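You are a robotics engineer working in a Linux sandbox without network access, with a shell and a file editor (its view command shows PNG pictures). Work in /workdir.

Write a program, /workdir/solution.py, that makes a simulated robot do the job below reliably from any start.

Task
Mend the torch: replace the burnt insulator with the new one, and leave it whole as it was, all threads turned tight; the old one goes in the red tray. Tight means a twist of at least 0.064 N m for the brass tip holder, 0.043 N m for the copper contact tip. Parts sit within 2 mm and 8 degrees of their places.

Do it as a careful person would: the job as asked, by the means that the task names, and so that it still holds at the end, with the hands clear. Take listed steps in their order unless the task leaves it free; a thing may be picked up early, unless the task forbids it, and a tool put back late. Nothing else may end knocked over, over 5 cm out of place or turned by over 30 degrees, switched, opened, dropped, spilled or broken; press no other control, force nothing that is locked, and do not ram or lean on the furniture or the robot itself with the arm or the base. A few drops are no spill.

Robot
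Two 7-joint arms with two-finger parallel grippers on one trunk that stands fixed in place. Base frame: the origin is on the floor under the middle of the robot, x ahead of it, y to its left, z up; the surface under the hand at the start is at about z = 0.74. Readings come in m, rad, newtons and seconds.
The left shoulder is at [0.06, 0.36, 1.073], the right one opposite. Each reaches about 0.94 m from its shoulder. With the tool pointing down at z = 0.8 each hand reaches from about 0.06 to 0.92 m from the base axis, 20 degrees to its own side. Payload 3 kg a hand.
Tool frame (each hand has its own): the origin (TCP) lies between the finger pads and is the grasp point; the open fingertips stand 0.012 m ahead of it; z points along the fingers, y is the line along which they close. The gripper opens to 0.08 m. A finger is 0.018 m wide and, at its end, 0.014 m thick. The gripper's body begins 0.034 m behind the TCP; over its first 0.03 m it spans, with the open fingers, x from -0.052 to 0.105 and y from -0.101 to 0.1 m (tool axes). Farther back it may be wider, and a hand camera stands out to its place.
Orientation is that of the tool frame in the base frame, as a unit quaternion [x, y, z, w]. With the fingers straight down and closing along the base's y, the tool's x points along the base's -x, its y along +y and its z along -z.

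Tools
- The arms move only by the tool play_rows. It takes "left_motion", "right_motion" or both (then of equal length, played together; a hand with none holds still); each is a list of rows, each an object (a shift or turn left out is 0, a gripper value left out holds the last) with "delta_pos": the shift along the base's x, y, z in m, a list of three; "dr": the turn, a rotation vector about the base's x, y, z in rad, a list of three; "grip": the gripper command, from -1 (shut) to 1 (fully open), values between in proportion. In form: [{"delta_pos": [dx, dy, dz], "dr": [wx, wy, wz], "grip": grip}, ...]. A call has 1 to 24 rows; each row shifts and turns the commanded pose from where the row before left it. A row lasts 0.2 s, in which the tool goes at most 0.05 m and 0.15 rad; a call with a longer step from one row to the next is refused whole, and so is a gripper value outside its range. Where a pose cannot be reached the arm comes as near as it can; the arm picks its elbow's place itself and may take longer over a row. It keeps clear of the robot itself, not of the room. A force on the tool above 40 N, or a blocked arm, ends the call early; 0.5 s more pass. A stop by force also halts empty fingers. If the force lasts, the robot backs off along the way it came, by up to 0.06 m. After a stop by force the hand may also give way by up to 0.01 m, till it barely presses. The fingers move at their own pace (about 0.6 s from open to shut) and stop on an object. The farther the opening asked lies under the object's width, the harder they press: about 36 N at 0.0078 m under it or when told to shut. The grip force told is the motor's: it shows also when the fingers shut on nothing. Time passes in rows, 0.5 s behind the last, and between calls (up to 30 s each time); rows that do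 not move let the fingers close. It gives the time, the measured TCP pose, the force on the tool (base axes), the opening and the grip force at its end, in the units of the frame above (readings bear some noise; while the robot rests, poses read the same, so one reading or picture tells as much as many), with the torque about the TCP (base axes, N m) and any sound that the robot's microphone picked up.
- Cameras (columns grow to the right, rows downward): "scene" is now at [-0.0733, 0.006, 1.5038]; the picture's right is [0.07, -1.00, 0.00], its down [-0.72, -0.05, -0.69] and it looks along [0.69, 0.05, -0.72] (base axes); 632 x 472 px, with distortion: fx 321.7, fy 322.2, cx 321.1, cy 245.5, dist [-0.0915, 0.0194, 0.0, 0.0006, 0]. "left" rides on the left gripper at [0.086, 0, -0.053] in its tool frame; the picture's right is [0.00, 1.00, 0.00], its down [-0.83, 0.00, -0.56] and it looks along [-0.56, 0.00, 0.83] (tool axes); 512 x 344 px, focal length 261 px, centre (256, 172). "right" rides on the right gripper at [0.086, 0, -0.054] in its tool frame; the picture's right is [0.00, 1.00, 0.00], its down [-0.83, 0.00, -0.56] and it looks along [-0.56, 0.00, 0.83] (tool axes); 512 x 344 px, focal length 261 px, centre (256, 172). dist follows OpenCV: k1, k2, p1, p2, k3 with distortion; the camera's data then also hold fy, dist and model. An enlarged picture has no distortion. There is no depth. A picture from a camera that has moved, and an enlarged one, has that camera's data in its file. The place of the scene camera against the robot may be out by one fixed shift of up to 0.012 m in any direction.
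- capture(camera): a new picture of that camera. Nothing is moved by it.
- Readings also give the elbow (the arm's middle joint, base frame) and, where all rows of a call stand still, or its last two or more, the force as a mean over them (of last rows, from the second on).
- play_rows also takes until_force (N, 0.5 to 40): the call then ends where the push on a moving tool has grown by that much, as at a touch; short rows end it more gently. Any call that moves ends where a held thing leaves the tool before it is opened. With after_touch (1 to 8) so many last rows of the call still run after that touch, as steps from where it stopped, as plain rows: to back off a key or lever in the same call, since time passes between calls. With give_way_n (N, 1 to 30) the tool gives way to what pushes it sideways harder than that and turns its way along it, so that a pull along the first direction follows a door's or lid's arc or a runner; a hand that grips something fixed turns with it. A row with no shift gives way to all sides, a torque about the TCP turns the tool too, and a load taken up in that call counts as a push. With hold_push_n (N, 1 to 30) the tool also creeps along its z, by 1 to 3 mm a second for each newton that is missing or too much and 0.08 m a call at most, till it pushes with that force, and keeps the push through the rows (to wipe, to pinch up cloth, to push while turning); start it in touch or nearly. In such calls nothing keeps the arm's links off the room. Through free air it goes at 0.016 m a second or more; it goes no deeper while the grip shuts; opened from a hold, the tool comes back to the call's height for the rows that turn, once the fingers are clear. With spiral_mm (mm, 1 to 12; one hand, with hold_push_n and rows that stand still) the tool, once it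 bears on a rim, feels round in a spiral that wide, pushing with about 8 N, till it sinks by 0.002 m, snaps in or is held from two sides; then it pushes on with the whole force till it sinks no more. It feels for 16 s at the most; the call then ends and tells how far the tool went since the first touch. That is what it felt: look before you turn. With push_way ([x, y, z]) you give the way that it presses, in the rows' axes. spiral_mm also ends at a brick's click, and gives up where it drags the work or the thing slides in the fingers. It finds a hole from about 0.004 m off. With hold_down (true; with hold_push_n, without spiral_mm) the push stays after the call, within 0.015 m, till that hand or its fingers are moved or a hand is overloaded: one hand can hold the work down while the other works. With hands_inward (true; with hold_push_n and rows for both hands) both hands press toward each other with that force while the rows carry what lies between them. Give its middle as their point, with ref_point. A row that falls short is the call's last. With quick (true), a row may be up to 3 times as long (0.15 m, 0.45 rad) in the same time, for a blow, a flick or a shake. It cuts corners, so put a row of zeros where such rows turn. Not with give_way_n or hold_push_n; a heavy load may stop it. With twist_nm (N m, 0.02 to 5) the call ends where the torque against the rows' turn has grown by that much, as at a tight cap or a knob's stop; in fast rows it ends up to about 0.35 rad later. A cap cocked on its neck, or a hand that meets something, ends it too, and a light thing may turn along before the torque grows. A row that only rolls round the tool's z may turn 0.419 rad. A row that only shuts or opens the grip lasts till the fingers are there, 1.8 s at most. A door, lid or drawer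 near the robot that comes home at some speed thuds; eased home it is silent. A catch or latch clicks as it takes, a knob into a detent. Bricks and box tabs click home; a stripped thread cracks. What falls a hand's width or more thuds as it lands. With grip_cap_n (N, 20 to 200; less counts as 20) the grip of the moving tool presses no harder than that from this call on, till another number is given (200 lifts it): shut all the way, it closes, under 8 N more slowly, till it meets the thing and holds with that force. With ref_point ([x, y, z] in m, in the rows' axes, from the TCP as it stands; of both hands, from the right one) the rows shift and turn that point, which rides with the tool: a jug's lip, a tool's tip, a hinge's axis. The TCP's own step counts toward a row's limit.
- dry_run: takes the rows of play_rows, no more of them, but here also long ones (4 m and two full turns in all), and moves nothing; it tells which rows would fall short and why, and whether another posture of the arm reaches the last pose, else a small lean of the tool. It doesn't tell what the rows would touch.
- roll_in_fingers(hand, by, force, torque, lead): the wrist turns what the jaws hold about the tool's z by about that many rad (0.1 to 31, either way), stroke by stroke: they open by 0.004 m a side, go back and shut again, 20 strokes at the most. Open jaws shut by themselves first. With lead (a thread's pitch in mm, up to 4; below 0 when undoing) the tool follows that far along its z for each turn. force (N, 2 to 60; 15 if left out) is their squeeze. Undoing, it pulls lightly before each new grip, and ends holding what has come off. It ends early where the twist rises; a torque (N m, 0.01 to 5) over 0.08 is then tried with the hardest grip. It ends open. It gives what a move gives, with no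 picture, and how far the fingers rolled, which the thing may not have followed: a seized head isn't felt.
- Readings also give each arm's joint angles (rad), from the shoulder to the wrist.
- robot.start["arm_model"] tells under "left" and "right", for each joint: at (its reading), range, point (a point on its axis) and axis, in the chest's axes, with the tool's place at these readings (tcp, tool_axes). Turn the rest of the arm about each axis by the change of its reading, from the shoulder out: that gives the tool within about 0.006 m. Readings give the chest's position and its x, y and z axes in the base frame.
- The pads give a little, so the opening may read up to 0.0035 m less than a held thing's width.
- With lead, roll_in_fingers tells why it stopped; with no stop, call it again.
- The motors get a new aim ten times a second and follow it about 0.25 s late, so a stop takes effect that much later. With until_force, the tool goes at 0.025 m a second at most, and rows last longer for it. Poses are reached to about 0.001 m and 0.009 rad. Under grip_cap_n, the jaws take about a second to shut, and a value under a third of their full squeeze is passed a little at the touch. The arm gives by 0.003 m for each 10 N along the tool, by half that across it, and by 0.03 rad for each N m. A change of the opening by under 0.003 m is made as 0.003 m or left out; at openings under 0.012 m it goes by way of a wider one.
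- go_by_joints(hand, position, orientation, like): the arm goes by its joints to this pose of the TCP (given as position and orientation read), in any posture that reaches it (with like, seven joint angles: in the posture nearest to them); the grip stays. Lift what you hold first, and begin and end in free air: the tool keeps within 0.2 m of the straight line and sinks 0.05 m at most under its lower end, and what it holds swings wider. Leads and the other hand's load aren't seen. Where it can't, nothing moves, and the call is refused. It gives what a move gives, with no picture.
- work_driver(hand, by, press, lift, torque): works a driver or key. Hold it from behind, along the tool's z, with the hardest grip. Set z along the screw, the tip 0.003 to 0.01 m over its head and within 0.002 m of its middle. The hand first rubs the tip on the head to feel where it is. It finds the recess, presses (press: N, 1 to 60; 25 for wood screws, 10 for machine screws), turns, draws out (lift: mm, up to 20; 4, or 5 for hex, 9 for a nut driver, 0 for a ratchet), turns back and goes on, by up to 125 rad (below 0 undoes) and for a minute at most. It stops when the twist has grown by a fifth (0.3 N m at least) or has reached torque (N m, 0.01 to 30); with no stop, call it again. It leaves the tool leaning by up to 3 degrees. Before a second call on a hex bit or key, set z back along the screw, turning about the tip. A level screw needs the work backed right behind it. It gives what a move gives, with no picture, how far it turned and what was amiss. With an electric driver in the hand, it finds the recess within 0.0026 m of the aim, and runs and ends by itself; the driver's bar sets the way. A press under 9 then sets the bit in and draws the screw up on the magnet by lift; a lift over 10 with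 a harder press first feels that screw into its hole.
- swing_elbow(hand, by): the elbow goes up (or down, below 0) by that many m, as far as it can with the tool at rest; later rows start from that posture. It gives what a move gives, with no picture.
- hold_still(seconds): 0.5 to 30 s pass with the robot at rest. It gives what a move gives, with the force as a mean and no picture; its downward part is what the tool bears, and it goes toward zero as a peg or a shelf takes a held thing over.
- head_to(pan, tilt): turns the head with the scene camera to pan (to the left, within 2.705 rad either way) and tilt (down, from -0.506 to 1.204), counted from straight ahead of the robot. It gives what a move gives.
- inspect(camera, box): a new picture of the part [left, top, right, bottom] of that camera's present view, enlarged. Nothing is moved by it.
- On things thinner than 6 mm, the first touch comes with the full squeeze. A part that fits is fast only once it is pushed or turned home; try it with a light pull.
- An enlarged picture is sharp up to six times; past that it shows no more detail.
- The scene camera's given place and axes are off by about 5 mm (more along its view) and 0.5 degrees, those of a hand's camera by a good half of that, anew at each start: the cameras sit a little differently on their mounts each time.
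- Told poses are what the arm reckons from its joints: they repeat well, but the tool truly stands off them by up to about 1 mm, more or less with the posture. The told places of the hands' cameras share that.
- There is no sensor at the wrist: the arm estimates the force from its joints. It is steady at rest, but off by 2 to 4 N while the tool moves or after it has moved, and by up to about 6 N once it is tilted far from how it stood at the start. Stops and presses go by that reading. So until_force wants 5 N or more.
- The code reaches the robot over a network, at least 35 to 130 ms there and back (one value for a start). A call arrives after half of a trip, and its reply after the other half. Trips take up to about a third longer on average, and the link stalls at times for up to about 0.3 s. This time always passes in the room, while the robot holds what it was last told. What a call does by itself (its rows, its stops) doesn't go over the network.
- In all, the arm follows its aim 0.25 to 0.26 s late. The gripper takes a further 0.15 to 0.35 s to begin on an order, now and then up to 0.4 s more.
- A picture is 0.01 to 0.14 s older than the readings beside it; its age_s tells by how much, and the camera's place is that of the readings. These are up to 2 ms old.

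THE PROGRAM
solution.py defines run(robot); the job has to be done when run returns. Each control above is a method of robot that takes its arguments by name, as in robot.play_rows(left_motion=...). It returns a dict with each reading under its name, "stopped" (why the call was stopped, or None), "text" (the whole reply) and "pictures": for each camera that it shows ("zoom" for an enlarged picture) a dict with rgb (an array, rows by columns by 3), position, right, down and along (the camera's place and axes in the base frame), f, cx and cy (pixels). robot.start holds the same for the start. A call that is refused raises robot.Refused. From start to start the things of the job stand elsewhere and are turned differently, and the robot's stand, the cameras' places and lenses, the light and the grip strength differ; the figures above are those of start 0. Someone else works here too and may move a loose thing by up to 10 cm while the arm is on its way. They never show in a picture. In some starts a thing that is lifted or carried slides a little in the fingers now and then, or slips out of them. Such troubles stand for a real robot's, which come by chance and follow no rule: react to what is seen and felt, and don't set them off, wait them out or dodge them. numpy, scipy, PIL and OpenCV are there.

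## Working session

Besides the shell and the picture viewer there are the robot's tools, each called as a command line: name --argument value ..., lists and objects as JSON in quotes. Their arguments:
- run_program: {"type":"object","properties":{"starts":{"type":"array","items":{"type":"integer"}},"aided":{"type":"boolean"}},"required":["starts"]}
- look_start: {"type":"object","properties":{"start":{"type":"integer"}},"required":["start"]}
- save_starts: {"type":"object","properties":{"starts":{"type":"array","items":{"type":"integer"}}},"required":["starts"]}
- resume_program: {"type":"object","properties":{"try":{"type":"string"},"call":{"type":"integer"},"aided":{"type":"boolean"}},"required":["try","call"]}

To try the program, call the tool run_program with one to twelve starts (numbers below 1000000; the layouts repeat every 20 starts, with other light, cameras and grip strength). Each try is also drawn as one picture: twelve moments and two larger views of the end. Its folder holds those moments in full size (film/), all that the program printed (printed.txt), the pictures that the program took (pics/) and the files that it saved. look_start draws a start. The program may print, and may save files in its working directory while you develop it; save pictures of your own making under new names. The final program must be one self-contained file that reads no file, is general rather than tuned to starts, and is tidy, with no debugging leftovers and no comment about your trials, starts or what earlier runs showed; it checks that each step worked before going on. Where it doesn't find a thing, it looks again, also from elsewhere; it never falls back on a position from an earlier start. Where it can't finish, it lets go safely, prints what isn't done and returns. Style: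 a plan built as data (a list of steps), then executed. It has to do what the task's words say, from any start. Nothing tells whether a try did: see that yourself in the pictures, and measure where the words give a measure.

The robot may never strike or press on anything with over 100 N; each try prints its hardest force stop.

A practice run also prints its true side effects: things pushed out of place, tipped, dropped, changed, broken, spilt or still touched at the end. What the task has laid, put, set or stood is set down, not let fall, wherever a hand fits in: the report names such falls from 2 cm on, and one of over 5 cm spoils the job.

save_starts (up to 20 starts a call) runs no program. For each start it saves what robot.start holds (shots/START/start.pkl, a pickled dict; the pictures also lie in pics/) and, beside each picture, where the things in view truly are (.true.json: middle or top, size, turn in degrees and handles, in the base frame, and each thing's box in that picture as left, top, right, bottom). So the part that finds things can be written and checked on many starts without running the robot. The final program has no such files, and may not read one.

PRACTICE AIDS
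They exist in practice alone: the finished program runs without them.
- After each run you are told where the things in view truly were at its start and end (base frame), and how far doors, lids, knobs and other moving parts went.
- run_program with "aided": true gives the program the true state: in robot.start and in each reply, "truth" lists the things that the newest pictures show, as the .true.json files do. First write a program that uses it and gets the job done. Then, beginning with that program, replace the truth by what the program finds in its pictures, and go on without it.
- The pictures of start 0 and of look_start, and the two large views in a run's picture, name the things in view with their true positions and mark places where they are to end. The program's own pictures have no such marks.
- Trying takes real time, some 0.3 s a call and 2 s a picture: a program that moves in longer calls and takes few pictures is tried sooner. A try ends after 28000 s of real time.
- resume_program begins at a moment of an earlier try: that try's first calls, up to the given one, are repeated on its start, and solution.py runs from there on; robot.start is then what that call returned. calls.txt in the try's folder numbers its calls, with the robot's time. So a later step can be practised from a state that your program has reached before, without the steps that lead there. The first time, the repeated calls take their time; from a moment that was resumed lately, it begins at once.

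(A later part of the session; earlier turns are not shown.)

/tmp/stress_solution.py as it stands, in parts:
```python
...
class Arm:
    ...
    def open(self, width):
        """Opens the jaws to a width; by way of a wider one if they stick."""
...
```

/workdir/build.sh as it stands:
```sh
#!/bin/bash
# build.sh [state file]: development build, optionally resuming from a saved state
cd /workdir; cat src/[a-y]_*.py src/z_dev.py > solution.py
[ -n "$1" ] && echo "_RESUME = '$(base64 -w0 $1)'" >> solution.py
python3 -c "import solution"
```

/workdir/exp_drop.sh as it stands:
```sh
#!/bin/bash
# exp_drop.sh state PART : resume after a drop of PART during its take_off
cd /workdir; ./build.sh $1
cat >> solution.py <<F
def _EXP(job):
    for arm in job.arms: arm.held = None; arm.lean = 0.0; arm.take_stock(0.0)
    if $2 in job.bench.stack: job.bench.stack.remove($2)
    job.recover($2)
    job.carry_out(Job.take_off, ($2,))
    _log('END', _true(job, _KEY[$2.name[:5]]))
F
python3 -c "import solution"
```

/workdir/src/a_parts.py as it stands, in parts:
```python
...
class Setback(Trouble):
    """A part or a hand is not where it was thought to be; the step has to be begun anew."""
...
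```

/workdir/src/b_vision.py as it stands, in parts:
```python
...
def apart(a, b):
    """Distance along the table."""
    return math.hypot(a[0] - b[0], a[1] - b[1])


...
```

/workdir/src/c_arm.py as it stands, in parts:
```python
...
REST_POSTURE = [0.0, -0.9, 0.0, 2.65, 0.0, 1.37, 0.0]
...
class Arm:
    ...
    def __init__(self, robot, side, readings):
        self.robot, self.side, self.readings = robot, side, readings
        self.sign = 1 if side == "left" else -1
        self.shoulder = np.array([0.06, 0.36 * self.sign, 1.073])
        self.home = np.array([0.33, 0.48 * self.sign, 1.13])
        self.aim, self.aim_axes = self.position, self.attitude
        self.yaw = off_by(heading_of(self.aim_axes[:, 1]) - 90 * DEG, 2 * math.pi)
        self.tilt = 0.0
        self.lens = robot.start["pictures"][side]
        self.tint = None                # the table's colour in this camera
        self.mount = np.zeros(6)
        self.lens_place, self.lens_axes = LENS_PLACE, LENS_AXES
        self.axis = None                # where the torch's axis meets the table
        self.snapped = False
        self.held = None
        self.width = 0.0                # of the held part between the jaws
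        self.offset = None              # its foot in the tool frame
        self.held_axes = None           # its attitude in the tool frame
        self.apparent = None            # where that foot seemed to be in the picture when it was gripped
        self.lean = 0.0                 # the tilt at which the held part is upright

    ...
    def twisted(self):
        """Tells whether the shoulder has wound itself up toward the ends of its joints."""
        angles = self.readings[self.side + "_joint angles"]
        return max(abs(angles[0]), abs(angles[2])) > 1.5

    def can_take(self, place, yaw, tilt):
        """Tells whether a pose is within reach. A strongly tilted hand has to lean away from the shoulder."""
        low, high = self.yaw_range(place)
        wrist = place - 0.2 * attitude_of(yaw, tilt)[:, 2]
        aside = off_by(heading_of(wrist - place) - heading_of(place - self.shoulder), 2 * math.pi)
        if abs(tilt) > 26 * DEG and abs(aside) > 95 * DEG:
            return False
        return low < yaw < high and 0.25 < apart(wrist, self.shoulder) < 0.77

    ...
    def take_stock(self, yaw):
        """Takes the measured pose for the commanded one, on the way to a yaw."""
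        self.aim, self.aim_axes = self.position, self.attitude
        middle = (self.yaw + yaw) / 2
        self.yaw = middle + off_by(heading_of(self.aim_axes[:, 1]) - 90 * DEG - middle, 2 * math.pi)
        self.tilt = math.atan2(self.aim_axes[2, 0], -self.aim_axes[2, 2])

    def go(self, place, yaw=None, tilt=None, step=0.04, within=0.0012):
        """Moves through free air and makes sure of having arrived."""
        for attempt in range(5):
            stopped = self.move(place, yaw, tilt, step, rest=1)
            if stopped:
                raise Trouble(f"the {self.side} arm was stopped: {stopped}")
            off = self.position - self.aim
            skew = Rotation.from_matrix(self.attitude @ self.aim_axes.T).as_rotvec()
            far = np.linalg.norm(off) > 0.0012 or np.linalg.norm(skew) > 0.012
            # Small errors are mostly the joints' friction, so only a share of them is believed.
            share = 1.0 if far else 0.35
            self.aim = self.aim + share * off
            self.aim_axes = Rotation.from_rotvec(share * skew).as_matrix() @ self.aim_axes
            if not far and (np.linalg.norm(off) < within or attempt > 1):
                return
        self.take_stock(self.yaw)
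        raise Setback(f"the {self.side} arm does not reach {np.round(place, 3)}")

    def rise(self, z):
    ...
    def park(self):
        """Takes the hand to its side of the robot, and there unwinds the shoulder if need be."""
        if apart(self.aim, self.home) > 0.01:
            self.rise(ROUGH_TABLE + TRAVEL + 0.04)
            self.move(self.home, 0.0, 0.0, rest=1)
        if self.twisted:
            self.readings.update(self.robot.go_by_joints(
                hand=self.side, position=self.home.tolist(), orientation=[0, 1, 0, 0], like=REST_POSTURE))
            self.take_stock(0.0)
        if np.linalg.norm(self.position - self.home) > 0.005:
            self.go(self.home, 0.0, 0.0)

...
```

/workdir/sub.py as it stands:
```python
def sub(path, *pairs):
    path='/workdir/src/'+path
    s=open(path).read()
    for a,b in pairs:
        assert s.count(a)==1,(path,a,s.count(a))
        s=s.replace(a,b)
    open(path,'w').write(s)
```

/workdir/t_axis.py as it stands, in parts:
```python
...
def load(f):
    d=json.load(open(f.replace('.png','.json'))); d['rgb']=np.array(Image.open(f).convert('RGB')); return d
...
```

```bash
cd /workdir && cat src/d_bench.py src/z_dev.py
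```

```text
# ---------------------------------------------------------------- the bench

CELL = 0.002
CORNER = np.array([0.15, -0.6])
GRID = np.stack(np.meshgrid(*(CORNER[k] + CELL * np.arange(n) for k, n in enumerate((425, 700))),
                            indexing="ij"), -1)

# The torch's body as a chain of posts: along its heading, to the left, top, radius.
TORCH_BODY = ((0.0, 0.0, 0.112, 0.013), (0.025, 0.0, 0.092, 0.016), (0.06, 0.0, 0.087, 0.020),
              (0.125, 0.0, 0.040, 0.020), (0.16, -0.015, 0.025, 0.012), (0.175, -0.115, 0.025, 0.012))

# The hand as boxes in the tool frame: x from, x to, half width in y, z from, z to.
HAND_BOXES = ((-0.024, 0.024, 0.102, -0.11, -0.034), (-0.053, -0.024, 0.05, -0.085, -0.040),
              (0.024, 0.082, 0.03, -0.10, -0.042), (0.082, 0.108, 0.03, -0.10, -0.056),
              (-0.048, 0.048, 0.048, -0.29, -0.10))


def cell_of(places):
    index = np.round((np.asarray(places)[..., :2] - CORNER) / CELL).astype(int)
    index = np.clip(index, 0, np.array(GRID.shape[:2]) - 1)
    return index[..., 0], index[..., 1]


def cells_under(points):
    """The cells under a convex thing with these points."""
    return hull_of(np.column_stack(cell_of(points)[::-1]), GRID.shape[:2])


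def disc(place, radius):
    return np.linalg.norm(GRID - place[:2], axis=-1) < radius


def round_kernel(radius):
    size = 2 * round(radius / CELL) + 1
    return cv2.getStructuringElement(cv2.MORPH_ELLIPSE, (size, size))


def opened(mask, radius):
    return cv2.morphologyEx(mask.astype(np.uint8), cv2.MORPH_OPEN, round_kernel(radius)) > 0


def grown(mask, radius):
    return cv2.dilate(mask.astype(np.uint8), round_kernel(radius)) > 0


def depth_in(mask):
    """For each cell, how far it lies inside a mask."""
    return cv2.distanceTransform(mask.astype(np.uint8), cv2.DIST_L2, 5) * CELL


def blobs(mask):
    """The patches of a mask as (area, middle, own mask), the largest first."""
    count, labels, stats, middles = cv2.connectedComponentsWithStats(mask.astype(np.uint8))
    order = sorted(range(1, count), key=lambda k: -stats[k, cv2.CC_STAT_AREA])[:40]
    return [(stats[k, cv2.CC_STAT_AREA] * CELL ** 2, CORNER + middles[k][::-1] * CELL, labels == k) for k in order]


def box_points(x0, x1, y0, y1, z0, z1, spacing=0.006):
    ticks = [np.linspace(a, b, math.ceil((b - a) / spacing) + 1) for a, b in ((x0, x1), (y0, y1), (z0, z1))]
    points = np.stack(np.meshgrid(*ticks), -1).reshape(-1, 3)
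    return points[(np.isin(points[:, 0], (x0, x1)) | np.isin(points[:, 1], (y0, y1)) | (points[:, 2] == z1))]


HAND_POINTS = np.vstack([box_points(x0, x1, -y, y, z0, z1, 0.009) for x0, x1, y, z0, z1 in HAND_BOXES])


def finger_points(opening):
    finger = np.vstack([box_points(-0.009, 0.009, opening / 2, opening / 2 + 0.014, -0.01, FINGERTIP, 0.004),
                        box_points(-0.014, 0.014, opening / 2, opening / 2 + 0.03, -0.034, -0.012)])
    return np.vstack([finger, finger * [1, -1, 1]])


class TopView:
    """A picture laid flat on the plane at height z, in colours counted from the table's."""

    def __init__(self, view, z, table_tint, hand=None):
        self.view, self.z = view, z
        points = np.dstack([GRID, np.full(GRID.shape[:2], z)])
        pixels = view.pixel(points)
        self.tints = sample(view.tints() - table_tint, pixels)
        self.shown = view.shows(points)
        if hand is not None:
            self.shown &= sample(hand, pixels) == 0

    def tinted(self, tint, within):
        return self.shown & (np.linalg.norm(self.tints - tint, axis=-1) < within)

    def bare(self):
        return self.tinted((0, 0), 0.16) | self.tinted(TINT_SHADOW, 0.1)

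    def clutter(self):
        return self.shown & ~self.bare()

    def cover(self, points):
        """The cells that a convex thing with these points hides."""
        return cells_under(self.view.behind(points, self.z))


def finger_mask(arm, view):
    """The pixels that the hand's own fingers, and what they hold, may hide."""
    place, axes = arm.pose_in(view)
    inner = 0.0 if arm.held else arm.opening / 2
    section = ((inner, 0.017), (arm.opening / 2 + 0.018, 0.017), (inner, -0.04), (0.09, -0.04))
    bodies = [np.array([(x, side * y, z) for x in (-0.016, 0.016) for y, z in section]) for side in (1, -1)]
    if arm.held:
        bodies.append(body_points(arm.held, arm.offset, arm.held_axes))
    mask = np.uint8(255) * np.any([hull_of(view.pixel(place + body @ axes.T), view.size[::-1]) for body in bodies], 0)
    return cv2.dilate(mask, np.ones((15, 15), np.uint8)) if arm.held else mask


class Bench:
    """What stands on the table and how high, for choosing where the hands and parts may go."""

    def __init__(self, axis, heading):
        self.axis, self.heading = axis, heading
        self.level = axis[2]
        self.stack = [BURNT, SPACER, HOLDER, DIFFUSER, TIP, NOZZLE]     # what is on the torch
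        self.places = {}            # part: its foot and attitude, for the parts on the table
        self.clutter = np.ones(GRID.shape[:2], bool)
        self.seen, self.tray, self.walls, self.block = np.zeros((4, *GRID.shape[:2]), bool)
        self.fixtures = self.seen.copy()                                # what stood there before the job began

    def top_of_torch(self, without=None):
        """The height of the torch over the table, with all that is on it but for one part."""
        return max([STUD_TOP] + [part.seat + part.height for part in self.stack if part is not without])

    def torch_posts(self, margin):
        """The torch and its stand as many round posts, each given by points on its rims."""
        posts = [(0.0, 0.0, self.top_of_torch(), NOZZLE.radius)]
        for a, b in zip(TORCH_BODY, TORCH_BODY[1:]):
            posts.extend(np.linspace(a, b, 10))
        return [self.axis + turned(UP, self.heading) @ [along, left, 0]
                + np.vstack([circle(radius + margin, height, 16)[0] for height in (0, top)])
                for along, left, top, radius in posts]

    def parts_in(self, top):
        """The cells of a top view that the parts with known places hide."""
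        hidden = np.zeros(GRID.shape[:2], bool)
        for part, place in self.places.items():
            hidden |= top.cover(body_points(part, *place, margin=0.005))
        return hidden

    def update(self, top):
        """Takes in a top view, and strikes from it what the torch hides."""
        for post in self.torch_posts(0.004):
            top.shown &= ~top.cover(post)
        clutter = top.clutter() & (self.block | ~self.parts_in(top))
        self.clutter[top.shown] = opened(clutter, CELL)[top.shown]
        self.seen |= top.shown
        self.tray[top.shown] = False
        for area, _, red in blobs(opened(top.tinted(TINT_TRAY, 0.5), 0.004))[:1]:
            if area > 0.0015:
                self.tray |= hull_of(np.argwhere(red)[:, ::-1], red.shape)
        beyond = GRID[..., 0] > self.axis[0] + 0.1
        self.walls = opened(self.clutter & ~grown(self.tray, 0.01), 0.04) & beyond

    def heights(self, without=None):
        """The height of everything over the table, but for one part."""
        heights = np.where(self.clutter, TRAY_RIM + 0.002, 0.0).astype(np.float32)
        heights[depth_in(self.tray) > 0.014] = 0.0
        heights[self.clutter & grown(self.block, 0.016)] = BLOCK_TOP - 0.001
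        heights += np.minimum(depth_in(self.walls) * 3, 0.3)
        parts = [body_points(part, *place, margin=0.0005) for part, place in self.places.items() if part is not without]
        for points in self.torch_posts(0.0005) + parts:
            np.maximum(heights, cells_under(points) * np.float32(points[:, 2].max() - self.level), out=heights)
        return heights

    def clearances(self, poses, without=None):
        """For each (arm, place, yaw, tilt, opening), the room round a hand that comes down like that.

        It is a little below 0 where only the fingers may brush something, and -1 where the hand cannot go.
        """
        heights = self.heights(without)
        margins = (0.0, 0.002, 0.004, 0.008, 0.014, 0.022)
        maps = [cv2.dilate(heights, round_kernel(margin)) for margin in margins]
        tools = {opening: np.vstack([HAND_POINTS, finger_points(opening)]) for opening in {pose[4] for pose in poses}}
        forearm = box_points(0, 0.15, -0.08, 0.08, 0, 0, 0.01)

        def room(arm, place, yaw, tilt, opening):
            if not arm.can_take(place, yaw, tilt):
                return -1.0
            axes = attitude_of(yaw, tilt)
            wrist = forearm @ turned(UP, heading_of(arm.shoulder - place)).T - 0.145 * axes[:, 2]
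            points = place + np.vstack([wrist, tools[opening] @ axes.T])
            over, cells = points[:, 2] - arm.axis[2], cell_of(points)
            touching = over <= heights[cells]
            if touching[:len(wrist) + len(HAND_POINTS)].any():
                return -1.0
            free = [margin for margin, tops in zip(margins, maps) if (over > tops[cells]).all()]
            return max(free, default=-0.004 - 0.0003 * touching.sum())

        return np.array([room(*pose) for pose in poses])

    def in_tray(self, place):
        return depth_in(self.tray)[cell_of(place)] > 0.006

    def is_taken(self, place):
        """Tells whether a place is that of a part which is known."""
        return any(apart(place, foot) < 0.012 for foot, _ in self.places.values())

    def way_out(self, part, place):
        """The shortest way, roughly, from a place to one with room all round for the open fingers."""
        room = np.minimum(depth_in(self.heights(part) == 0), 0.06)
        worth = room - 0.4 * np.linalg.norm(GRID - place[:2], axis=-1)
        return unit(at_height(GRID[np.unravel_index(worth.argmax(), worth.shape)] - place[:2], 0) + 1e-9)

    def floor_at(self, place):
        """The height over the table of what a part at a place rests on."""
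        return BLOCK_TOP if self.block[cell_of(place)] else TRAY_FLOOR * self.in_tray(place)

    def suspects(self, part, top, last):
        """Patches of a top view that may be a part, first those of its colour and near where it last was."""
        odd = top.clutter() & ~top.tinted(TINT_TRAY, 0.5) & ~self.parts_in(top)
        odd &= grown(opened(top.bare() | self.tray, 0.012), 0.05) & ~grown(self.walls, 0.01)
        odd &= ~grown(self.fixtures, CELL) | (depth_in(self.block) > 0.004) & ~top.tinted(TINT_BLOCK, 0.25)
        odd &= ~grown(self.tray, 0.006) | (depth_in(self.tray) > 0.004)
        tinted = top.tinted(part.tint, 0.15 + 0.3 * np.linalg.norm(part.tint))
        size = 2 * part.radius * (part.height + part.radius)
        ranked = []
        for doubt, mask in ((0.0, odd & tinted), (1.0, odd)):
            for area, middle, _ in blobs(opened(mask, CELL)):
                if 0.12 * size < area < 3 * size and apart(middle, self.axis) < 0.7:
                    ranked.append((doubt + abs(math.log(area / size)) + apart(middle, last) / 0.15, *middle))
        return [at_height(suspect[1:], top.z) for suspect in sorted(ranked)[:6]]

    def free_spots(self, part, arm, wanted):
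        """Places where an arm can set a part down and take it again, the handiest first."""
        heights = self.heights(part)
        room, from_tall = depth_in((heights == 0) & ~self.tray), depth_in(heights < 0.045)
        good = (room > 0.045) & (from_tall > 0.13) & disc(arm.shoulder, 0.74) & ~disc(arm.shoulder, 0.3)
        if part is NOZZLE and not arm.lean:
            for place in (self.axis, *GRID[self.block][::20], *(foot for foot, _ in self.places.values())):
                good &= ~disc(place, 0.15)
        cost = np.linalg.norm(GRID - wanted[:2], axis=-1) + 3 * np.maximum(part.grip + 0.012 - room, 0)
        spots = []
        while good.any() and len(spots) < (80 if arm.lean else 1):
            spots.append(at_height(GRID[good][cost[good].argmin()], arm.axis[2]))
            good &= ~disc(spots[-1], 0.025)
        if not spots:
            raise Trouble(f"there is no room to set the {part.name} down")
        return spots


# ================= development tail =================
import pickle as _pk, time as _tm
from PIL import Image as _Im, ImageDraw as _Dr
np.set_printoptions(precision=2, suppress=True, linewidth=200)
def _log(*a):
    with open('log.txt', 'a') as f: print(*a, file=f)
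class _Spy:
    def __init__(s, robot): s._r = robot; s.truth = {}; s.n = 0; s.t = 0; s.take(robot.start)
    def take(s, r):
        for t in r.get('truth') or []: s.truth[t['name']] = t
        s.fresh = [t['name'] for t in r.get('truth') or []]
        s.t = r.get('time_s', s.t)
    def __getattr__(s, k):
        a = getattr(s._r, k)
        if k in ('start', 'Refused') or not callable(a): return a
        def f(**kw):
            r = a(**kw); s.n += 1; s.take(r)
            if 'left_position' in r:
                with open('joints.txt', 'a') as fj: print(s.n, k, *r['left_position'], *r['left_joint angles'], *r['left_elbow'], *r['right_position'], *r['right_joint angles'], *r['right_elbow'], file=fj)
            for line in r['text'].split('\n'):
                if 'heard' in line: _log(f'   [{s.n}] {line[:100]}')
            if r.get('stopped') and 'until_force' not in kw: _log(f'   [{s.n}] STOP', str(r['stopped'])[:140])
            elif r.get('stopped'):
                with open('stops.txt', 'a') as fj: print(s.n, kw['until_force'], r['stopped'], file=fj)
            return r
        return f
_S = {}
_KEY = {'burnt': 'burnt', 'new i': 'new ins', 'blue ': 'spacer', 'white': 'diffuser', 'brass': 'holder', 'coppe': 'contact tip', 'silve': 'nozzle'}
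def note(what, part, place, view=None, job=None, axis=UP, **k):
    spy = _S['spy']
    if job is not None:
        _S['job'] = job
        _log(f"== [{spy.n}] t={spy.t} {k['title']}")
        if job.bench is not None:
            st = {a: {x: y for x, y in vars(getattr(job, a)).items() if x not in ('robot', 'readings', 'lens')} for a in ('left', 'right')}
            st['job'] = {x: y for x, y in vars(job).items() if x not in ('head', 'left', 'right', 'arms', 'bench')}
            st['bench'] = dict(vars(job.bench)); st['title'] = k['title']; st['n'] = spy.n
            import zlib; open(f'state_{spy.n:04d}.pkl', 'wb').write(zlib.compress(_pk.dumps(_plain(st))))
            h = job.bench.heights()
            im = np.dstack([np.where(job.bench.tray, 255, np.minimum(h * 1500, 255)), np.where(h > 0, 80 + np.minimum(h * 800, 175), 0), job.bench.walls * 160]).astype(np.uint8)
            _Im.fromarray(im[::-1, ::-1]).save(f'map_{spy.n:04d}.png')
        return
    s = f"[{spy.n}] {what} {part.name.split()[-1][:6] if part else ''}"
    if place is not None: s += ' @' + str(np.round(np.array(place) * 1e3, 1))
    if part is not None and view is not None:
        for n in spy.fresh:
            if _KEY[part.name[:5]] in n and 'centre' in spy.truth[n]:
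                t = spy.truth[n]
                s += f" err={np.round((place + axis * part.height / 2 - t['centre']) * 1e3, 1)} tilt={t['tilt']} yaw={t['yaw']}"
    for a, b in k.items():
        if a in ('moved', 'short', 'rise', 'opening'): b = np.array(b) * 1e3
        s += f' {a}={b if isinstance(b, str) else np.round(b, 2)}'
    _log(' '.join(s.split()))
def _plain(x):
    if isinstance(x, Part): return 'PART:' + x.name
    if isinstance(x, dict): return {_plain(a): _plain(b) for a, b in x.items()}
    if isinstance(x, list): return [_plain(a) for a in x]
    return x
def _unplain(x):
    if isinstance(x, str) and x.startswith('PART:'): return [p for p in (BURNT, NEW, SPACER, DIFFUSER, HOLDER, TIP, NOZZLE) if p.name == x[5:]][0]
    if isinstance(x, dict): return {_unplain(a): _unplain(b) for a, b in x.items()}
    if isinstance(x, list): return [_unplain(a) for a in x]
    return x
_RESUME = None
_EXP = None
def _extra(arm):
    return [x[:260] for x in arm.readings['text'].split('\n') if not x.startswith(('time_s', 'left_', 'right_', 'chest', 'head pan')) and 'joints allow' not in x]
def _true(job, *names):
    job.left.look(); return [(t['name'][:10], t['centre'], t['yaw'], t['tilt']) for n, t in _S['spy'].truth.items() if any(k in n for k in names) and 'centre' in t]
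def _dropper(parts, seed=0):
    """dev only: drops each of these parts once instead of putting it aside"""
    todo = list(parts); plain = Job.put_aside
    def put_aside(job, arm, part):
        if part not in todo: return plain(job, arm, part)
        todo.remove(part)
        rng = np.random.default_rng(seed + int(arm.axis[1] * 1e5) % 1000 + len(todo))
        spot = arm.axis + [-0.15, (0.33 if part is NOZZLE else 0.12) if arm is job.left else 0.05, 0] + rng.uniform(-0.02, 0.02, 3)
        if part.either_way_up or part is HOLDER:
            yaw, tilt, h = rng.uniform(-100, -60) * DEG * arm.sign, 80 * DEG, 0.26
        else:
            yaw, tilt, h = rng.uniform(-200, 40) * DEG, 22 * DEG, 0.25
        job.travel(arm, at_height(spot, arm.axis[2] + 0.33), yaw)
        arm.go(at_height(spot, arm.axis[2] + h), yaw, tilt)
        arm.play([{'grip': 0.2}] + [STILL] * 6); arm.held = None
        arm.go(at_height(spot, arm.axis[2] + 0.3), 0.0, 0.0)
        _log('DROPPED', _true(job, _KEY[part.name[:5]]))
        raise Setback('dropped on purpose')
    Job.put_aside = put_aside
_run = run
def run(robot):
    global PLAN
    t0 = _tm.time()
    _S['spy'] = spy = _Spy(robot)
    if _RESUME:
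        import base64, zlib
        st = _unplain(_pk.loads(zlib.decompress(base64.b64decode(_RESUME))))
        start = dict(robot.hold_still(seconds=0.5)); start['pictures'] = {c: robot.capture(camera=c)['pictures'][c] for c in ('scene', 'left', 'right')}
        spy.start = start; spy.n = st['n'] + 4
        init = Job.__init__
        def resumed(self, r):
            init(self, r)
            for a in ('left', 'right'): vars(getattr(self, a)).update(st[a])
            if 'stack' in st['job']: st['bench']['stack'] = st['job'].pop('stack')
            if 'standing' in st['bench']: st['bench']['places'] = {p: (f, UPRIGHT) for p, f in st['bench'].pop('standing').items()}
            vars(self).update(st['job']); self.missed = []
            self.bench = Bench(st['bench']['axis'], st['bench']['heading']); vars(self.bench).update(st['bench'])
        Job.__init__ = resumed
        PLAN = PLAN[[p[0] for p in PLAN].index(st['title']):]
        if _EXP: PLAN = (('experiment', _EXP, ()),)
    try:
        _run(spy)
    finally:
        print('calls', spy.n, 'time', spy.t, 'real', round(_tm.time() - t0))
```

```bash
cd /workdir && ls runs/063*/ && cat runs/063*/printed.txt | head -30; cut -c1-220 runs/063*/log.txt | head -40; awk '{print $1,$2,$3,$4,$5,"|",$6,$7,$8,$9,$10,$11,$12}' runs/063*/joints.txt | sed -n 1,70p
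```

```text
calls.txt
film
film.png
joints.txt
log.txt
map_0503.png
pics
printed.txt
solution.py
state_0503.pkl
Trying again: the left arm does not reach [0.41 0.32 0.79].
Trying again: the left arm does not reach [0.42 0.32 1.05].
Trying again: the left arm does not reach [0.34 0.33 1.16].
Trying again: the left arm does not reach [0.34 0.33 1.16].
Trying again: the left arm does not reach [0.34 0.33 1.16].
Trying again: the left arm does not reach [0.34 0.33 1.16].
Trying again: the left arm does not reach [0.34 0.33 1.16].
Trying again: the left arm does not reach [0.34 0.33 1.16].
Trying again: the left arm does not reach [0.34 0.33 1.16].
Trying again: the left arm does not reach [0.34 0.34 1.16].
Trying again: the left arm does not reach [0.34 0.34 1.16].
Trying again: the left arm does not reach [0.34 0.34 1.16].
Trying again: the left arm does not reach [0.34 0.34 1.16].
Trying again: the left arm does not reach [0.34 0.34 1.16].
Trying again: the left arm does not reach [0.34 0.34 1.16].
Trying again: the left arm does not reach [0.34 0.35 1.16].
Trying again: the left arm does not reach [0.34 0.35 1.16].
Trying again: the left arm does not reach [0.34 0.35 1.16].
Trying again: the left arm does not reach [0.34 0.35 1.16].
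Trying again: the left arm does not reach [0.34 0.35 1.16].
Stopped: too many setbacks. Not done: experiment
While withdrawing: the left arm does not reach [0.33 0.48 1.13].
calls 671 time 944.1 real 82
== [503] t=790.3 experiment
[512] identify insula @[410.8 326. 749.7] err=[-1.5 -0.6 0.7] tilt=90 yaw=-127.0 match=[0.17 0.53] up=0.0 tint=0.02 out=True
[513] identify insula @[410.8 326.1 749.7] err=[-1.4 -0.5 0.7] tilt=90 yaw=-127.0 match=[0.18 0.54] up=0.0 tint=0.03 out=True
[516] room insula @[411.7 323.4 773.4] room=2.0 pose=[-195. 25.] opening=0.0 arm=left
[526] SLIP why=the left arm does not reach [0.41 0.32 0.79]
[534] SLIP why=the left arm does not reach [0.42 0.32 1.05]
[542] SLIP why=the left arm does not reach [0.34 0.33 1.16]
[550] SLIP why=the left arm does not reach [0.34 0.33 1.16]
[558] SLIP why=the left arm does not reach [0.34 0.33 1.16]
[566] SLIP why=the left arm does not reach [0.34 0.33 1.16]
[574] SLIP why=the left arm does not reach [0.34 0.33 1.16]
[581] SLIP why=the left arm does not reach [0.34 0.33 1.16]
[588] SLIP why=the left arm does not reach [0.34 0.33 1.16]
[595] SLIP why=the left arm does not reach [0.34 0.34 1.16]
[602] SLIP why=the left arm does not reach [0.34 0.34 1.16]
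[609] SLIP why=the left arm does not reach [0.34 0.34 1.16]
[616] SLIP why=the left arm does not reach [0.34 0.34 1.16]
[623] SLIP why=the left arm does not reach [0.34 0.34 1.16]
[630] SLIP why=the left arm does not reach [0.34 0.34 1.16]
[637] SLIP why=the left arm does not reach [0.34 0.35 1.16]
[644] SLIP why=the left arm does not reach [0.34 0.35 1.16]
[651] SLIP why=the left arm does not reach [0.34 0.35 1.16]
[658] SLIP why=the left arm does not reach [0.34 0.35 1.16]
[665] SLIP why=the left arm does not reach [0.34 0.35 1.16]
504 play_rows 0.3297 0.4801 1.1303 | 0.375 -1.052 -0.571 2.62 -0.492 1.508 0.106
505 play_rows 0.3297 0.4801 1.1303 | 0.375 -1.052 -0.571 2.62 -0.492 1.508 0.106
506 play_rows 0.3297 0.48 1.1303 | 0.375 -1.052 -0.571 2.62 -0.492 1.508 0.106
507 play_rows 0.34 -0.0438 1.1609 | 0.796 -0.225 0.154 2.086 0.037 1.274 0.935
509 play_rows 0.4143 0.3233 1.0307 | 0.466 -0.592 -0.361 2.719 -0.236 0.99 0.29
510 play_rows 0.4161 0.321 1.0313 | 0.471 -0.579 -0.358 2.709 -0.229 0.997 0.291
511 play_rows 0.4157 0.3224 1.03 | 0.466 -0.579 -0.356 2.712 -0.234 0.995 0.298
515 play_rows 0.4106 0.3265 1.0308 | 0.457 -0.602 -0.356 2.724 -0.241 1.004 0.295
517 play_rows 0.4107 0.3264 1.0308 | 0.457 -0.6 -0.356 2.724 -0.241 1.004 0.295
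518 play_rows 0.4106 0.3265 1.0505 | 0.456 -0.628 -0.34 2.69 -0.232 1.065 0.293
519 play_rows 0.411 0.3236 1.0501 | 0.855 -0.935 -0.663 2.833 -0.92 1.045 -1.913
520 play_rows 0.41 0.3232 1.0503 | 0.888 -1.18 -0.88 2.909 -1.052 0.946 -2.597
521 play_rows 0.4123 0.3231 1.0506 | 0.892 -1.18 -0.89 2.906 -1.051 0.941 -2.608
522 play_rows 0.4124 0.3234 0.88 | -0.515 -0.087 0.337 3.035 -0.801 -0.297 -2.752
523 play_rows 0.4123 0.3235 0.8801 | -0.513 -0.089 0.337 3.037 -0.801 -0.297 -2.752
524 play_rows 0.4124 0.3235 0.8801 | -0.513 -0.089 0.337 3.037 -0.801 -0.297 -2.752
525 play_rows 0.4123 0.3235 0.8801 | -0.513 -0.089 0.337 3.037 -0.801 -0.297 -2.752
526 play_rows 0.4123 0.3235 0.8801 | -0.513 -0.089 0.337 3.037 -0.801 -0.297 -2.752
527 play_rows 0.4123 0.3235 0.8801 | -0.513 -0.089 0.337 3.037 -0.801 -0.297 -2.752
528 play_rows 0.4126 0.3231 1.0312 | -0.131 -0.312 0.098 2.478 -2.861 -0.569 -0.497
529 play_rows 0.413 0.3234 1.0291 | -0.328 -0.326 0.321 2.473 -2.876 -0.571 -0.288
530 play_rows 0.4134 0.3235 1.0278 | -0.831 -0.515 0.897 2.471 -2.861 -0.572 0.428
531 play_rows 0.4132 0.3236 1.0278 | -0.829 -0.524 0.895 2.477 -2.855 -0.567 0.431
532 play_rows 0.4143 0.3238 1.0287 | -0.834 -0.518 0.895 2.47 -2.85 -0.572 0.435
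533 play_rows 0.4145 0.3246 1.0299 | -0.833 -0.527 0.89 2.475 -2.847 -0.569 0.438
534 play_rows 0.4141 0.3248 1.0309 | -0.846 -0.534 0.902 2.47 -2.843 -0.576 0.452
535 play_rows 0.4141 0.3248 1.0309 | -0.845 -0.532 0.902 2.47 -2.843 -0.576 0.452
536 play_rows 0.4141 0.3248 1.0309 | -0.845 -0.532 0.902 2.47 -2.843 -0.576 0.452
537 play_rows 0.4139 0.3247 1.0309 | -0.845 -0.541 0.902 2.475 -2.838 -0.571 0.459
538 play_rows 0.4141 0.3248 1.0308 | -0.845 -0.541 0.902 2.475 -2.838 -0.571 0.459
539 play_rows 0.4133 0.3258 1.0305 | -0.848 -0.545 0.902 2.477 -2.836 -0.574 0.463
540 play_rows 0.4133 0.3259 1.0314 | -0.848 -0.546 0.901 2.475 -2.836 -0.576 0.463
541 play_rows 0.4123 0.3259 1.0326 | -0.836 -0.552 0.883 2.482 -2.827 -0.574 0.463
542 play_rows 0.4114 0.3262 1.0327 | -0.817 -0.543 0.874 2.484 -2.85 -0.572 0.487
543 play_rows 0.4114 0.3262 1.0327 | -0.817 -0.545 0.874 2.482 -2.85 -0.572 0.485
544 play_rows 0.4114 0.3262 1.0327 | -0.817 -0.545 0.874 2.484 -2.85 -0.572 0.485
545 play_rows 0.4115 0.3262 1.0325 | -0.824 -0.553 0.881 2.487 -2.843 -0.569 0.497
546 play_rows 0.4113 0.3263 1.0326 | -0.822 -0.553 0.881 2.487 -2.843 -0.569 0.497
547 play_rows 0.4104 0.3272 1.0334 | -0.826 -0.559 0.88 2.487 -2.841 -0.572 0.503
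548 play_rows 0.4104 0.3271 1.0335 | -0.826 -0.559 0.88 2.487 -2.841 -0.574 0.503
549 play_rows 0.4091 0.3274 1.0343 | -0.82 -0.569 0.874 2.492 -2.836 -0.571 0.506
550 play_rows 0.4092 0.3274 1.0342 | -0.82 -0.569 0.874 2.492 -2.836 -0.571 0.506
551 play_rows 0.4092 0.3274 1.0342 | -0.82 -0.569 0.874 2.492 -2.836 -0.571 0.506
552 play_rows 0.4092 0.3274 1.0342 | -0.82 -0.569 0.874 2.492 -2.836 -0.571 0.506
553 play_rows 0.4087 0.3281 1.0346 | -0.833 -0.576 0.885 2.492 -2.833 -0.576 0.518
554 play_rows 0.4087 0.3281 1.0345 | -0.833 -0.576 0.883 2.492 -2.833 -0.576 0.518
555 play_rows 0.4082 0.3282 1.0351 | -0.831 -0.578 0.88 2.492 -2.833 -0.578 0.517
556 play_rows 0.4071 0.3286 1.0356 | -0.806 -0.574 0.86 2.498 -2.845 -0.572 0.541
557 play_rows 0.4073 0.3285 1.0357 | -0.806 -0.574 0.86 2.498 -2.845 -0.572 0.541
558 play_rows 0.4061 0.3293 1.0367 | -0.801 -0.583 0.853 2.503 -2.84 -0.571 0.545
559 play_rows 0.4062 0.3293 1.0367 | -0.801 -0.583 0.853 2.503 -2.841 -0.571 0.545
560 play_rows 0.4062 0.3293 1.0367 | -0.801 -0.583 0.853 2.503 -2.841 -0.571 0.545
561 play_rows 0.4063 0.3294 1.0358 | -0.812 -0.586 0.864 2.503 -2.838 -0.571 0.552
562 play_rows 0.4063 0.3294 1.0358 | -0.812 -0.586 0.864 2.503 -2.838 -0.571 0.552
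563 play_rows 0.4058 0.3297 1.0364 | -0.817 -0.592 0.867 2.503 -2.836 -0.576 0.559
564 play_rows 0.4054 0.3303 1.0371 | -0.813 -0.592 0.862 2.503 -2.836 -0.576 0.557
565 play_rows 0.4043 0.3304 1.0378 | -0.812 -0.602 0.859 2.508 -2.831 -0.574 0.562
566 play_rows 0.4043 0.3305 1.0383 | -0.791 -0.59 0.852 2.506 -2.864 -0.571 0.597
567 play_rows 0.4044 0.3307 1.0385 | -0.791 -0.59 0.852 2.505 -2.864 -0.572 0.597
568 play_rows 0.4044 0.3307 1.0385 | -0.791 -0.59 0.852 2.505 -2.864 -0.572 0.597
569 play_rows 0.4044 0.3313 1.0377 | -0.806 -0.593 0.866 2.503 -2.861 -0.574 0.609
570 play_rows 0.4044 0.3314 1.0377 | -0.806 -0.593 0.864 2.503 -2.861 -0.574 0.609
571 play_rows 0.4035 0.3316 1.0377 | -0.794 -0.6 0.853 2.513 -2.857 -0.567 0.607
572 play_rows 0.4034 0.3317 1.0388 | -0.801 -0.606 0.86 2.51 -2.855 -0.572 0.614
573 play_rows 0.4027 0.3323 1.0388 | -0.794 -0.607 0.848 2.515 -2.848 -0.569 0.613
574 play_rows 0.402 0.3322 1.0397 | -0.792 -0.611 0.845 2.517 -2.848 -0.572 0.611
575 play_rows 0.402 0.3323 1.0397 | -0.792 -0.611 0.845 2.515 -2.848 -0.572 0.611
576 play_rows 0.402 0.3323 1.0397 | -0.792 -0.611 0.845 2.515 -2.848 -0.572 0.611
577 play_rows 0.402 0.3332 1.0387 | -0.801 -0.611 0.853 2.515 -2.847 -0.572 0.618
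578 play_rows 0.402 0.3333 1.0388 | -0.81 -0.614 0.86 2.513 -2.845 -0.576 0.625
```

```bash
cd /workdir && python3 - <<'E'
import pickle,glob,numpy as np
s=pickle.load(open(glob.glob('shots/*/start.pkl')[0],'rb'))
m=s['arm_model']['left']
for k,v in (m.items() if isinstance(m,dict) else enumerate(m)): print(k,v)
rows=[]
for f in glob.glob('runs/*/joints.txt'):
    if '063' in f: continue
    for l in open(f):
        p=l.split()
        if len(p)>=28: rows.append([float(x) for x in p[2:28]])
r=np.array(rows); print(r.shape)
for name,o in (('L',0),('R',13)):
    j=r[:,o+3:o+10]
    print(name,'min',j.min(0),'max',j.max(0))
    print(name,'0.1%',np.percentile(j,0.1,axis=0).round(2),'99.9%',np.percentile(j,99.9,axis=0).round(2))
E
```

```text
at [0.06074, -0.22375, 0.07732, 2.0375, 0.01763, 1.32785, 0.13195]
range [[-2.86234, 2.86234], [-1.72788, 1.72788], [-2.86234, 2.86234], [0.10472, 3.03687], [-2.86234, 2.86234], [-0.57596, 3.12414], [-3.64774, 2.07694]]
point [[0.06, 0.36, 0.0], [0.06, 0.36, 0.0], [-0.01, 0.3643, 0.3081], [0.0697, 0.353, 0.3264], [0.4587, 0.3, 0.3138], [0.4587, 0.3, 0.3138], [0.5458, 0.2884, 0.2067]]
axis [[0.0, 0.0, -1.0], [0.0606, 0.9982, 0.0], [0.2214, -0.0135, -0.9751], [0.1357, 0.9906, 0.0171], [-0.962, 0.1276, 0.2413], [0.1315, 0.9913, 0.0], [0.0008, -0.0001, 1.0]]
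slides [False, False, False, False, False, False, False]
tcp [0.5457, 0.2884, 0.1067]
tool_axes [[-1.0, -0.0001, 0.0008], [-0.0001, 1.0, 0.0001], [-0.0008, 0.0001, -1.0]]
(43813, 26)
L min [-2.461 -1.477 -2.648  0.489 -1.894 -0.56  -3.355] max [2.859 1.265 2.677 3.033 2.211 2.395 2.065]
L 0.1% [-1.82 -1.46 -2.4   1.12 -1.66 -0.08 -3.34] 99.9% [2.74 1.13 2.37 2.94 1.53 2.06 1.89]
R min [-2.489 -1.45  -2.641  0.419 -1.201 -0.028 -2.704] max [2.702 1.489 2.548 2.908 1.363 2.787 2.077]
R 0.1% [-0.27 -1.44 -0.98  1.16 -0.88  0.18 -2.48] 99.9% [1.64 1.04 0.91 2.66 0.93 2.11 1.62]
```

```bash
cd /workdir && cp -r src old/src_v8 && python3 - <<'E'
from sub import sub
sub('c_arm.py',
('''        self.snapped = False
        self.held = None
''','''        self.snapped = False
        self.fell_short = False
        self.held = None
'''),
('''        """Tells whether the shoulder has wound itself up toward the ends of its joints."""
        angles = self.readings[self.side + "_joint angles"]
        return max(abs(angles[0]), abs(angles[2])) > 1.5
''','''        """Tells whether the arm has wound itself up toward the ends of its joints."""
        angles = self.readings[self.side + "_joint angles"]
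        return self.fell_short or max(abs(angles[0]), abs(angles[2])) > 1.5
'''),
('0.25 < apart(wrist, self.shoulder) < 0.77','0.29 < apart(wrist, self.shoulder) < 0.77'),
('''        self.take_stock(self.yaw)
        raise Setback(f"the {self.side} arm does not reach''','''        self.take_stock(self.yaw)
        self.fell_short = True
        raise Setback(f"the {self.side} arm does not reach'''),
('''and there unwinds the shoulder if need be''','''and there unwinds the arm if need be'''),
('''like=REST_POSTURE))
            self.take_stock(0.0)
''','''like=REST_POSTURE))
            self.take_stock(0.0)
            self.fell_short = False
'''))
E
./exp_drop.sh runs/053_start67/state_0499.pkl BURNT; grep -n "def take_stock" -A8 src/c_arm.py
```

```text
162:    def take_stock(self, yaw):
163-        """Takes the measured pose for the commanded one, on the way to a yaw."""
164-        self.aim, self.aim_axes = self.position, self.attitude
165-        middle = (self.yaw + yaw) / 2
166-        self.yaw = middle + off_by(heading_of(self.aim_axes[:, 1]) - 90 * DEG - middle, 2 * math.pi)
167-        self.tilt = math.atan2(self.aim_axes[2, 0], -self.aim_axes[2, 2])
168-
169-    def go(self, place, yaw=None, tilt=None, step=0.04, within=0.0012):
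170-        """Moves through free air and makes sure of having arrived."""
```

```bash
cd /workdir && sed -i 's/0.29 < apart(wrist/0.25 < apart(wrist/' solution.py && grep -c "0.25 < apart(wrist" solution.py
```

```text
1
```

resume_program --try "053_start67" --call 520 --aided true

```text
start 67: the program ran to its end; ended at 914 s after 79 calls; force stops 0; side effects: mig burnt was dropped, not set down; picture: runs/064_start67/film.png
truly, at the start (base frame, m): new insulator middle [0.558, -0.006, 0.746], turned 0.0 degrees; copper contact tip middle [0.6, -0.08, 0.927], turned -90.0 degrees; silver nozzle middle [0.6, -0.08, 0.897], turned -90.0 degrees; mig scrap top [0.678, -0.253, 0.744], turned -90.0 degrees; grooved yellow roller middle [0.575, 0.23, 0.746], turned -90.0 degrees; grooved yellow roller middle [0.643, 0.23, 0.746], turned -90.0 degrees; plain black roller middle [0.575, 0.3, 0.746], turned -90.0 degrees; grooved blue roller middle [0.643, 0.3, 0.746], turned -90.0 degrees; red axle cap middle [0.711, 0.3, 0.746], turned -90.0 degrees
truly, at the end (base frame, m): new insulator middle [0.558, -0.006, 0.746], turned 0.0 degrees; blue spacer ring middle [0.427, 0.009, 0.744], turned -75.0 degrees; white gas diffuser middle [0.481, 0.002, 0.75], turned -93.0 degrees; brass tip holder middle [0.471, 0.052, 0.755], turned 15.0 degrees; copper contact tip middle [0.623, 0.096, 0.761], turned -60.0 degrees; silver nozzle middle [0.451, 0.31, 0.787], turned -90.0 degrees; burnt insulator middle [0.421, 0.322, 0.749], turned -125.0 degrees; mig scrap top [0.678, -0.253, 0.744], turned -90.0 degrees
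Trying again: the burnt insulator had to be drawn clear first.
Trying again: the left arm does not reach [0.33 0.48 1.13].
Trying again: the burnt insulator had to be drawn clear first.
Trying again: the left arm does not reach [0.33 0.48 1.13].
Stopped: there is no room for the hand at the burnt insulator. Not done: experiment
calls 578 time 914.3 real 82
```

```bash
cd /workdir && cut -c1-220 runs/064*/log.txt | head -40; awk '{print $1,$2,$3,$4,$5,"|",$6,$7,$8,$9,$10,$11,$12}' runs/064*/joints.txt | sed -n 8,70p
```

```text
== [503] t=790.3 experiment
[510] identify insula @[410.9 325.8 749.7] err=[-1.3 -0.8 0.7] tilt=90 yaw=-127.0 match=[0.17 0.54] up=0.0 tint=0.03 out=True
[511] identify insula @[410.7 325.6 749.7] err=[-1.5 -1. 0.7] tilt=90 yaw=-127.0 match=[0.17 0.53] up=0.0 tint=0.03 out=True
[514] room insula @[411.6 322.9 773.4] room=2.0 pose=[-195. 25.] opening=0.0 arm=left
[523] drag insula @[412. 322.7 771.8] moved=[ 0.4 -0.22 -1.62] way=[-0.97 0.23 0. ] force=[-0.9 -0.3 3.6]
[524] dragged insula @[392.7 327.2 770.2] force=[-0.2 -2.4 0.7]
[525] SLIP why=the burnt insulator had to be drawn clear first
[534] SLIP why=the left arm does not reach [0.33 0.48 1.13]
[542] identify insula @[412.2 325.6 749.7] err=[-0.9 -0.8 0.7] tilt=90 yaw=-125.0 match=[0.17 0.53] up=0.0 tint=0.02 out=True
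[543] identify insula @[412.2 325.6 749.7] err=[-0.8 -0.8 0.7] tilt=90 yaw=-125.0 match=[0.18 0.52] up=0.0 tint=0.03 out=True
[546] room insula @[413.3 323.1 773.4] room=0.0 pose=[-195. 25.] opening=0.0 arm=left
[553] drag insula @[412. 322.4 770.9] moved=[-1.29 -0.7 -2.52] way=[-0.98 0.22 0. ] force=[-3.2 -1.5 8.6]
[554] dragged insula @[392.9 327.2 768.2] force=[-1.5 -1.3 0.3]
[555] SLIP why=the burnt insulator had to be drawn clear first
[564] SLIP why=the left arm does not reach [0.33 0.48 1.13]
[572] identify insula @[415.3 324.8 749.7] err=[-0.9 -0.7 0.7] tilt=90 yaw=-125.0 match=[0.16 0.53] up=0.0 tint=0.02 out=True
[573] identify insula @[415.3 324.9 749.7] err=[-0.8 -0.7 0.7] tilt=90 yaw=-125.0 match=[0.16 0.54] up=0.0 tint=0.02 out=True
516 play_rows 0.4103 0.3258 1.051 | 0.469 -0.635 -0.354 2.693 -0.239 1.063 0.293
517 play_rows 0.4106 0.3227 1.0513 | 0.857 -0.937 -0.658 2.831 -0.916 1.052 -1.913
518 play_rows 0.4102 0.3225 1.0506 | 0.892 -1.182 -0.881 2.909 -1.051 0.948 -2.602
519 play_rows 0.4125 0.3232 1.0508 | 0.895 -1.175 -0.885 2.902 -1.052 0.946 -2.602
520 play_rows 0.412 0.3232 0.7848 | 1.728 -0.712 -2.086 2.724 -2.384 0.415 -1.599
521 play_rows 0.4125 0.3225 0.7719 | 1.759 -0.759 -2.124 2.71 -2.417 0.459 -1.593
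522 play_rows 0.4122 0.3222 0.7718 | 1.759 -0.759 -2.124 2.71 -2.419 0.459 -1.593
523 play_rows 0.412 0.3227 0.7718 | 1.758 -0.759 -2.126 2.71 -2.419 0.457 -1.595
524 play_rows 0.3927 0.3272 0.7702 | 1.705 -0.752 -2.122 2.758 -2.477 0.466 -1.573
525 play_rows 0.3929 0.328 0.7754 | 1.693 -0.731 -2.103 2.763 -2.461 0.452 -1.576
526 play_rows 0.3929 0.3279 0.7754 | 1.693 -0.731 -2.103 2.763 -2.461 0.452 -1.574
527 play_rows 0.3927 0.3278 1.0303 | -0.127 -0.372 0.077 2.536 -2.861 -0.576 -0.513
528 play_rows 0.3914 0.3307 1.0302 | -0.168 -0.382 0.122 2.541 -2.875 -0.571 -0.436
529 play_rows 0.3817 0.3567 1.0422 | -0.588 -0.567 0.522 2.588 -2.85 -0.567 0.106
530 play_rows 0.3818 0.3565 1.0423 | -0.586 -0.567 0.522 2.588 -2.85 -0.567 0.105
531 play_rows 0.3803 0.3592 1.0436 | -0.597 -0.574 0.525 2.588 -2.852 -0.574 0.113
532 play_rows 0.3796 0.3621 1.0446 | -0.59 -0.576 0.501 2.594 -2.845 -0.571 0.105
533 play_rows 0.3793 0.3653 1.0455 | -0.604 -0.581 0.506 2.592 -2.847 -0.574 0.115
534 play_rows 0.3781 0.3682 1.0458 | -0.6 -0.59 0.494 2.601 -2.845 -0.569 0.112
535 play_rows 0.3782 0.3681 1.0459 | -0.602 -0.59 0.494 2.601 -2.845 -0.569 0.112
536 play_rows 0.3783 0.3687 1.0457 | -0.614 -0.592 0.508 2.599 -2.843 -0.571 0.127
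537 play_rows 0.3771 0.3739 1.0474 | -0.682 -0.628 0.572 2.601 -2.84 -0.574 0.236
538 go_by_joints 0.33 0.48 1.13 | -0.124 -0.887 -0.229 2.651 -0.18 1.363 -0.237
539 play_rows 0.3397 0.3677 1.1605 | -0.016 -0.911 -0.009 2.602 -0.005 1.45 -0.016
541 play_rows 0.4174 0.3219 1.0307 | 0.028 -0.543 0.077 2.712 0.051 0.974 0.07
545 play_rows 0.4124 0.3259 1.0303 | 0.024 -0.562 0.07 2.726 0.049 0.977 0.061
547 play_rows 0.4124 0.3259 1.0304 | 0.024 -0.562 0.07 2.726 0.049 0.977 0.063
548 play_rows 0.4123 0.3256 1.0507 | 0.024 -0.59 0.068 2.691 0.047 1.038 0.063
549 play_rows 0.4121 0.323 1.0509 | 0.456 -0.787 -0.305 2.873 -0.588 0.817 -2.157
550 play_rows 0.4125 0.323 1.0504 | 0.592 -0.944 -0.618 2.951 -0.698 0.679 -2.841
551 play_rows 0.4122 0.3235 0.7852 | 1.714 -0.721 -2.077 2.728 -2.389 0.429 -1.611
552 play_rows 0.4126 0.323 0.7711 | 1.747 -0.775 -2.126 2.709 -2.419 0.461 -1.609
553 play_rows 0.412 0.3224 0.7709 | 1.747 -0.777 -2.126 2.71 -2.423 0.463 -1.607
554 play_rows 0.3929 0.3272 0.7682 | 1.698 -0.771 -2.128 2.754 -2.478 0.471 -1.587
555 play_rows 0.393 0.3275 0.7733 | 1.686 -0.752 -2.11 2.761 -2.464 0.459 -1.588
556 play_rows 0.393 0.3271 0.7733 | 1.688 -0.754 -2.11 2.761 -2.463 0.459 -1.588
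557 play_rows 0.393 0.3267 1.0303 | -0.117 -0.37 0.066 2.536 -2.855 -0.576 -0.517
558 play_rows 0.3923 0.3295 1.0304 | -0.159 -0.382 0.112 2.543 -2.868 -0.569 -0.44
559 play_rows 0.3816 0.3553 1.0431 | -0.578 -0.565 0.518 2.585 -2.855 -0.571 0.113
560 play_rows 0.3818 0.3551 1.0431 | -0.578 -0.565 0.518 2.585 -2.855 -0.571 0.112
561 play_rows 0.3808 0.3586 1.0442 | -0.59 -0.571 0.52 2.587 -2.857 -0.574 0.12
562 play_rows 0.38 0.3617 1.0453 | -0.59 -0.576 0.504 2.59 -2.85 -0.572 0.122
563 play_rows 0.3793 0.3649 1.0451 | -0.595 -0.578 0.501 2.592 -2.852 -0.572 0.122
564 play_rows 0.3785 0.3677 1.0464 | -0.595 -0.585 0.489 2.597 -2.847 -0.571 0.122
565 play_rows 0.3786 0.3677 1.0464 | -0.595 -0.585 0.489 2.597 -2.847 -0.571 0.122
566 play_rows 0.3786 0.3683 1.0454 | -0.609 -0.588 0.508 2.599 -2.85 -0.567 0.136
567 play_rows 0.3765 0.3733 1.0472 | -0.684 -0.634 0.574 2.606 -2.833 -0.572 0.229
568 go_by_joints 0.3301 0.4794 1.1301 | -0.119 -0.885 -0.232 2.649 -0.18 1.367 -0.23
569 play_rows 0.34 0.3682 1.1602 | -0.012 -0.911 -0.012 2.602 -0.01 1.45 -0.017
571 play_rows 0.4198 0.321 1.0309 | 0.033 -0.534 0.073 2.705 0.047 0.97 0.072
575 play_rows 0.4148 0.3248 1.0306 | 0.03 -0.553 0.068 2.719 0.044 0.974 0.063
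577 play_rows 0.4147 0.3248 1.0443 | 0.03 -0.572 0.066 2.697 0.044 1.018 0.063
578 play_rows 0.3297 0.4801 1.1294 | -0.162 -0.878 -0.199 2.653 -0.157 1.36 -0.258
```

```bash
cd /workdir && ./exp_drop.sh runs/053_start67/state_0499.pkl BURNT; grep -c "0.29 < apart(wrist" solution.py
```

```text
1
```

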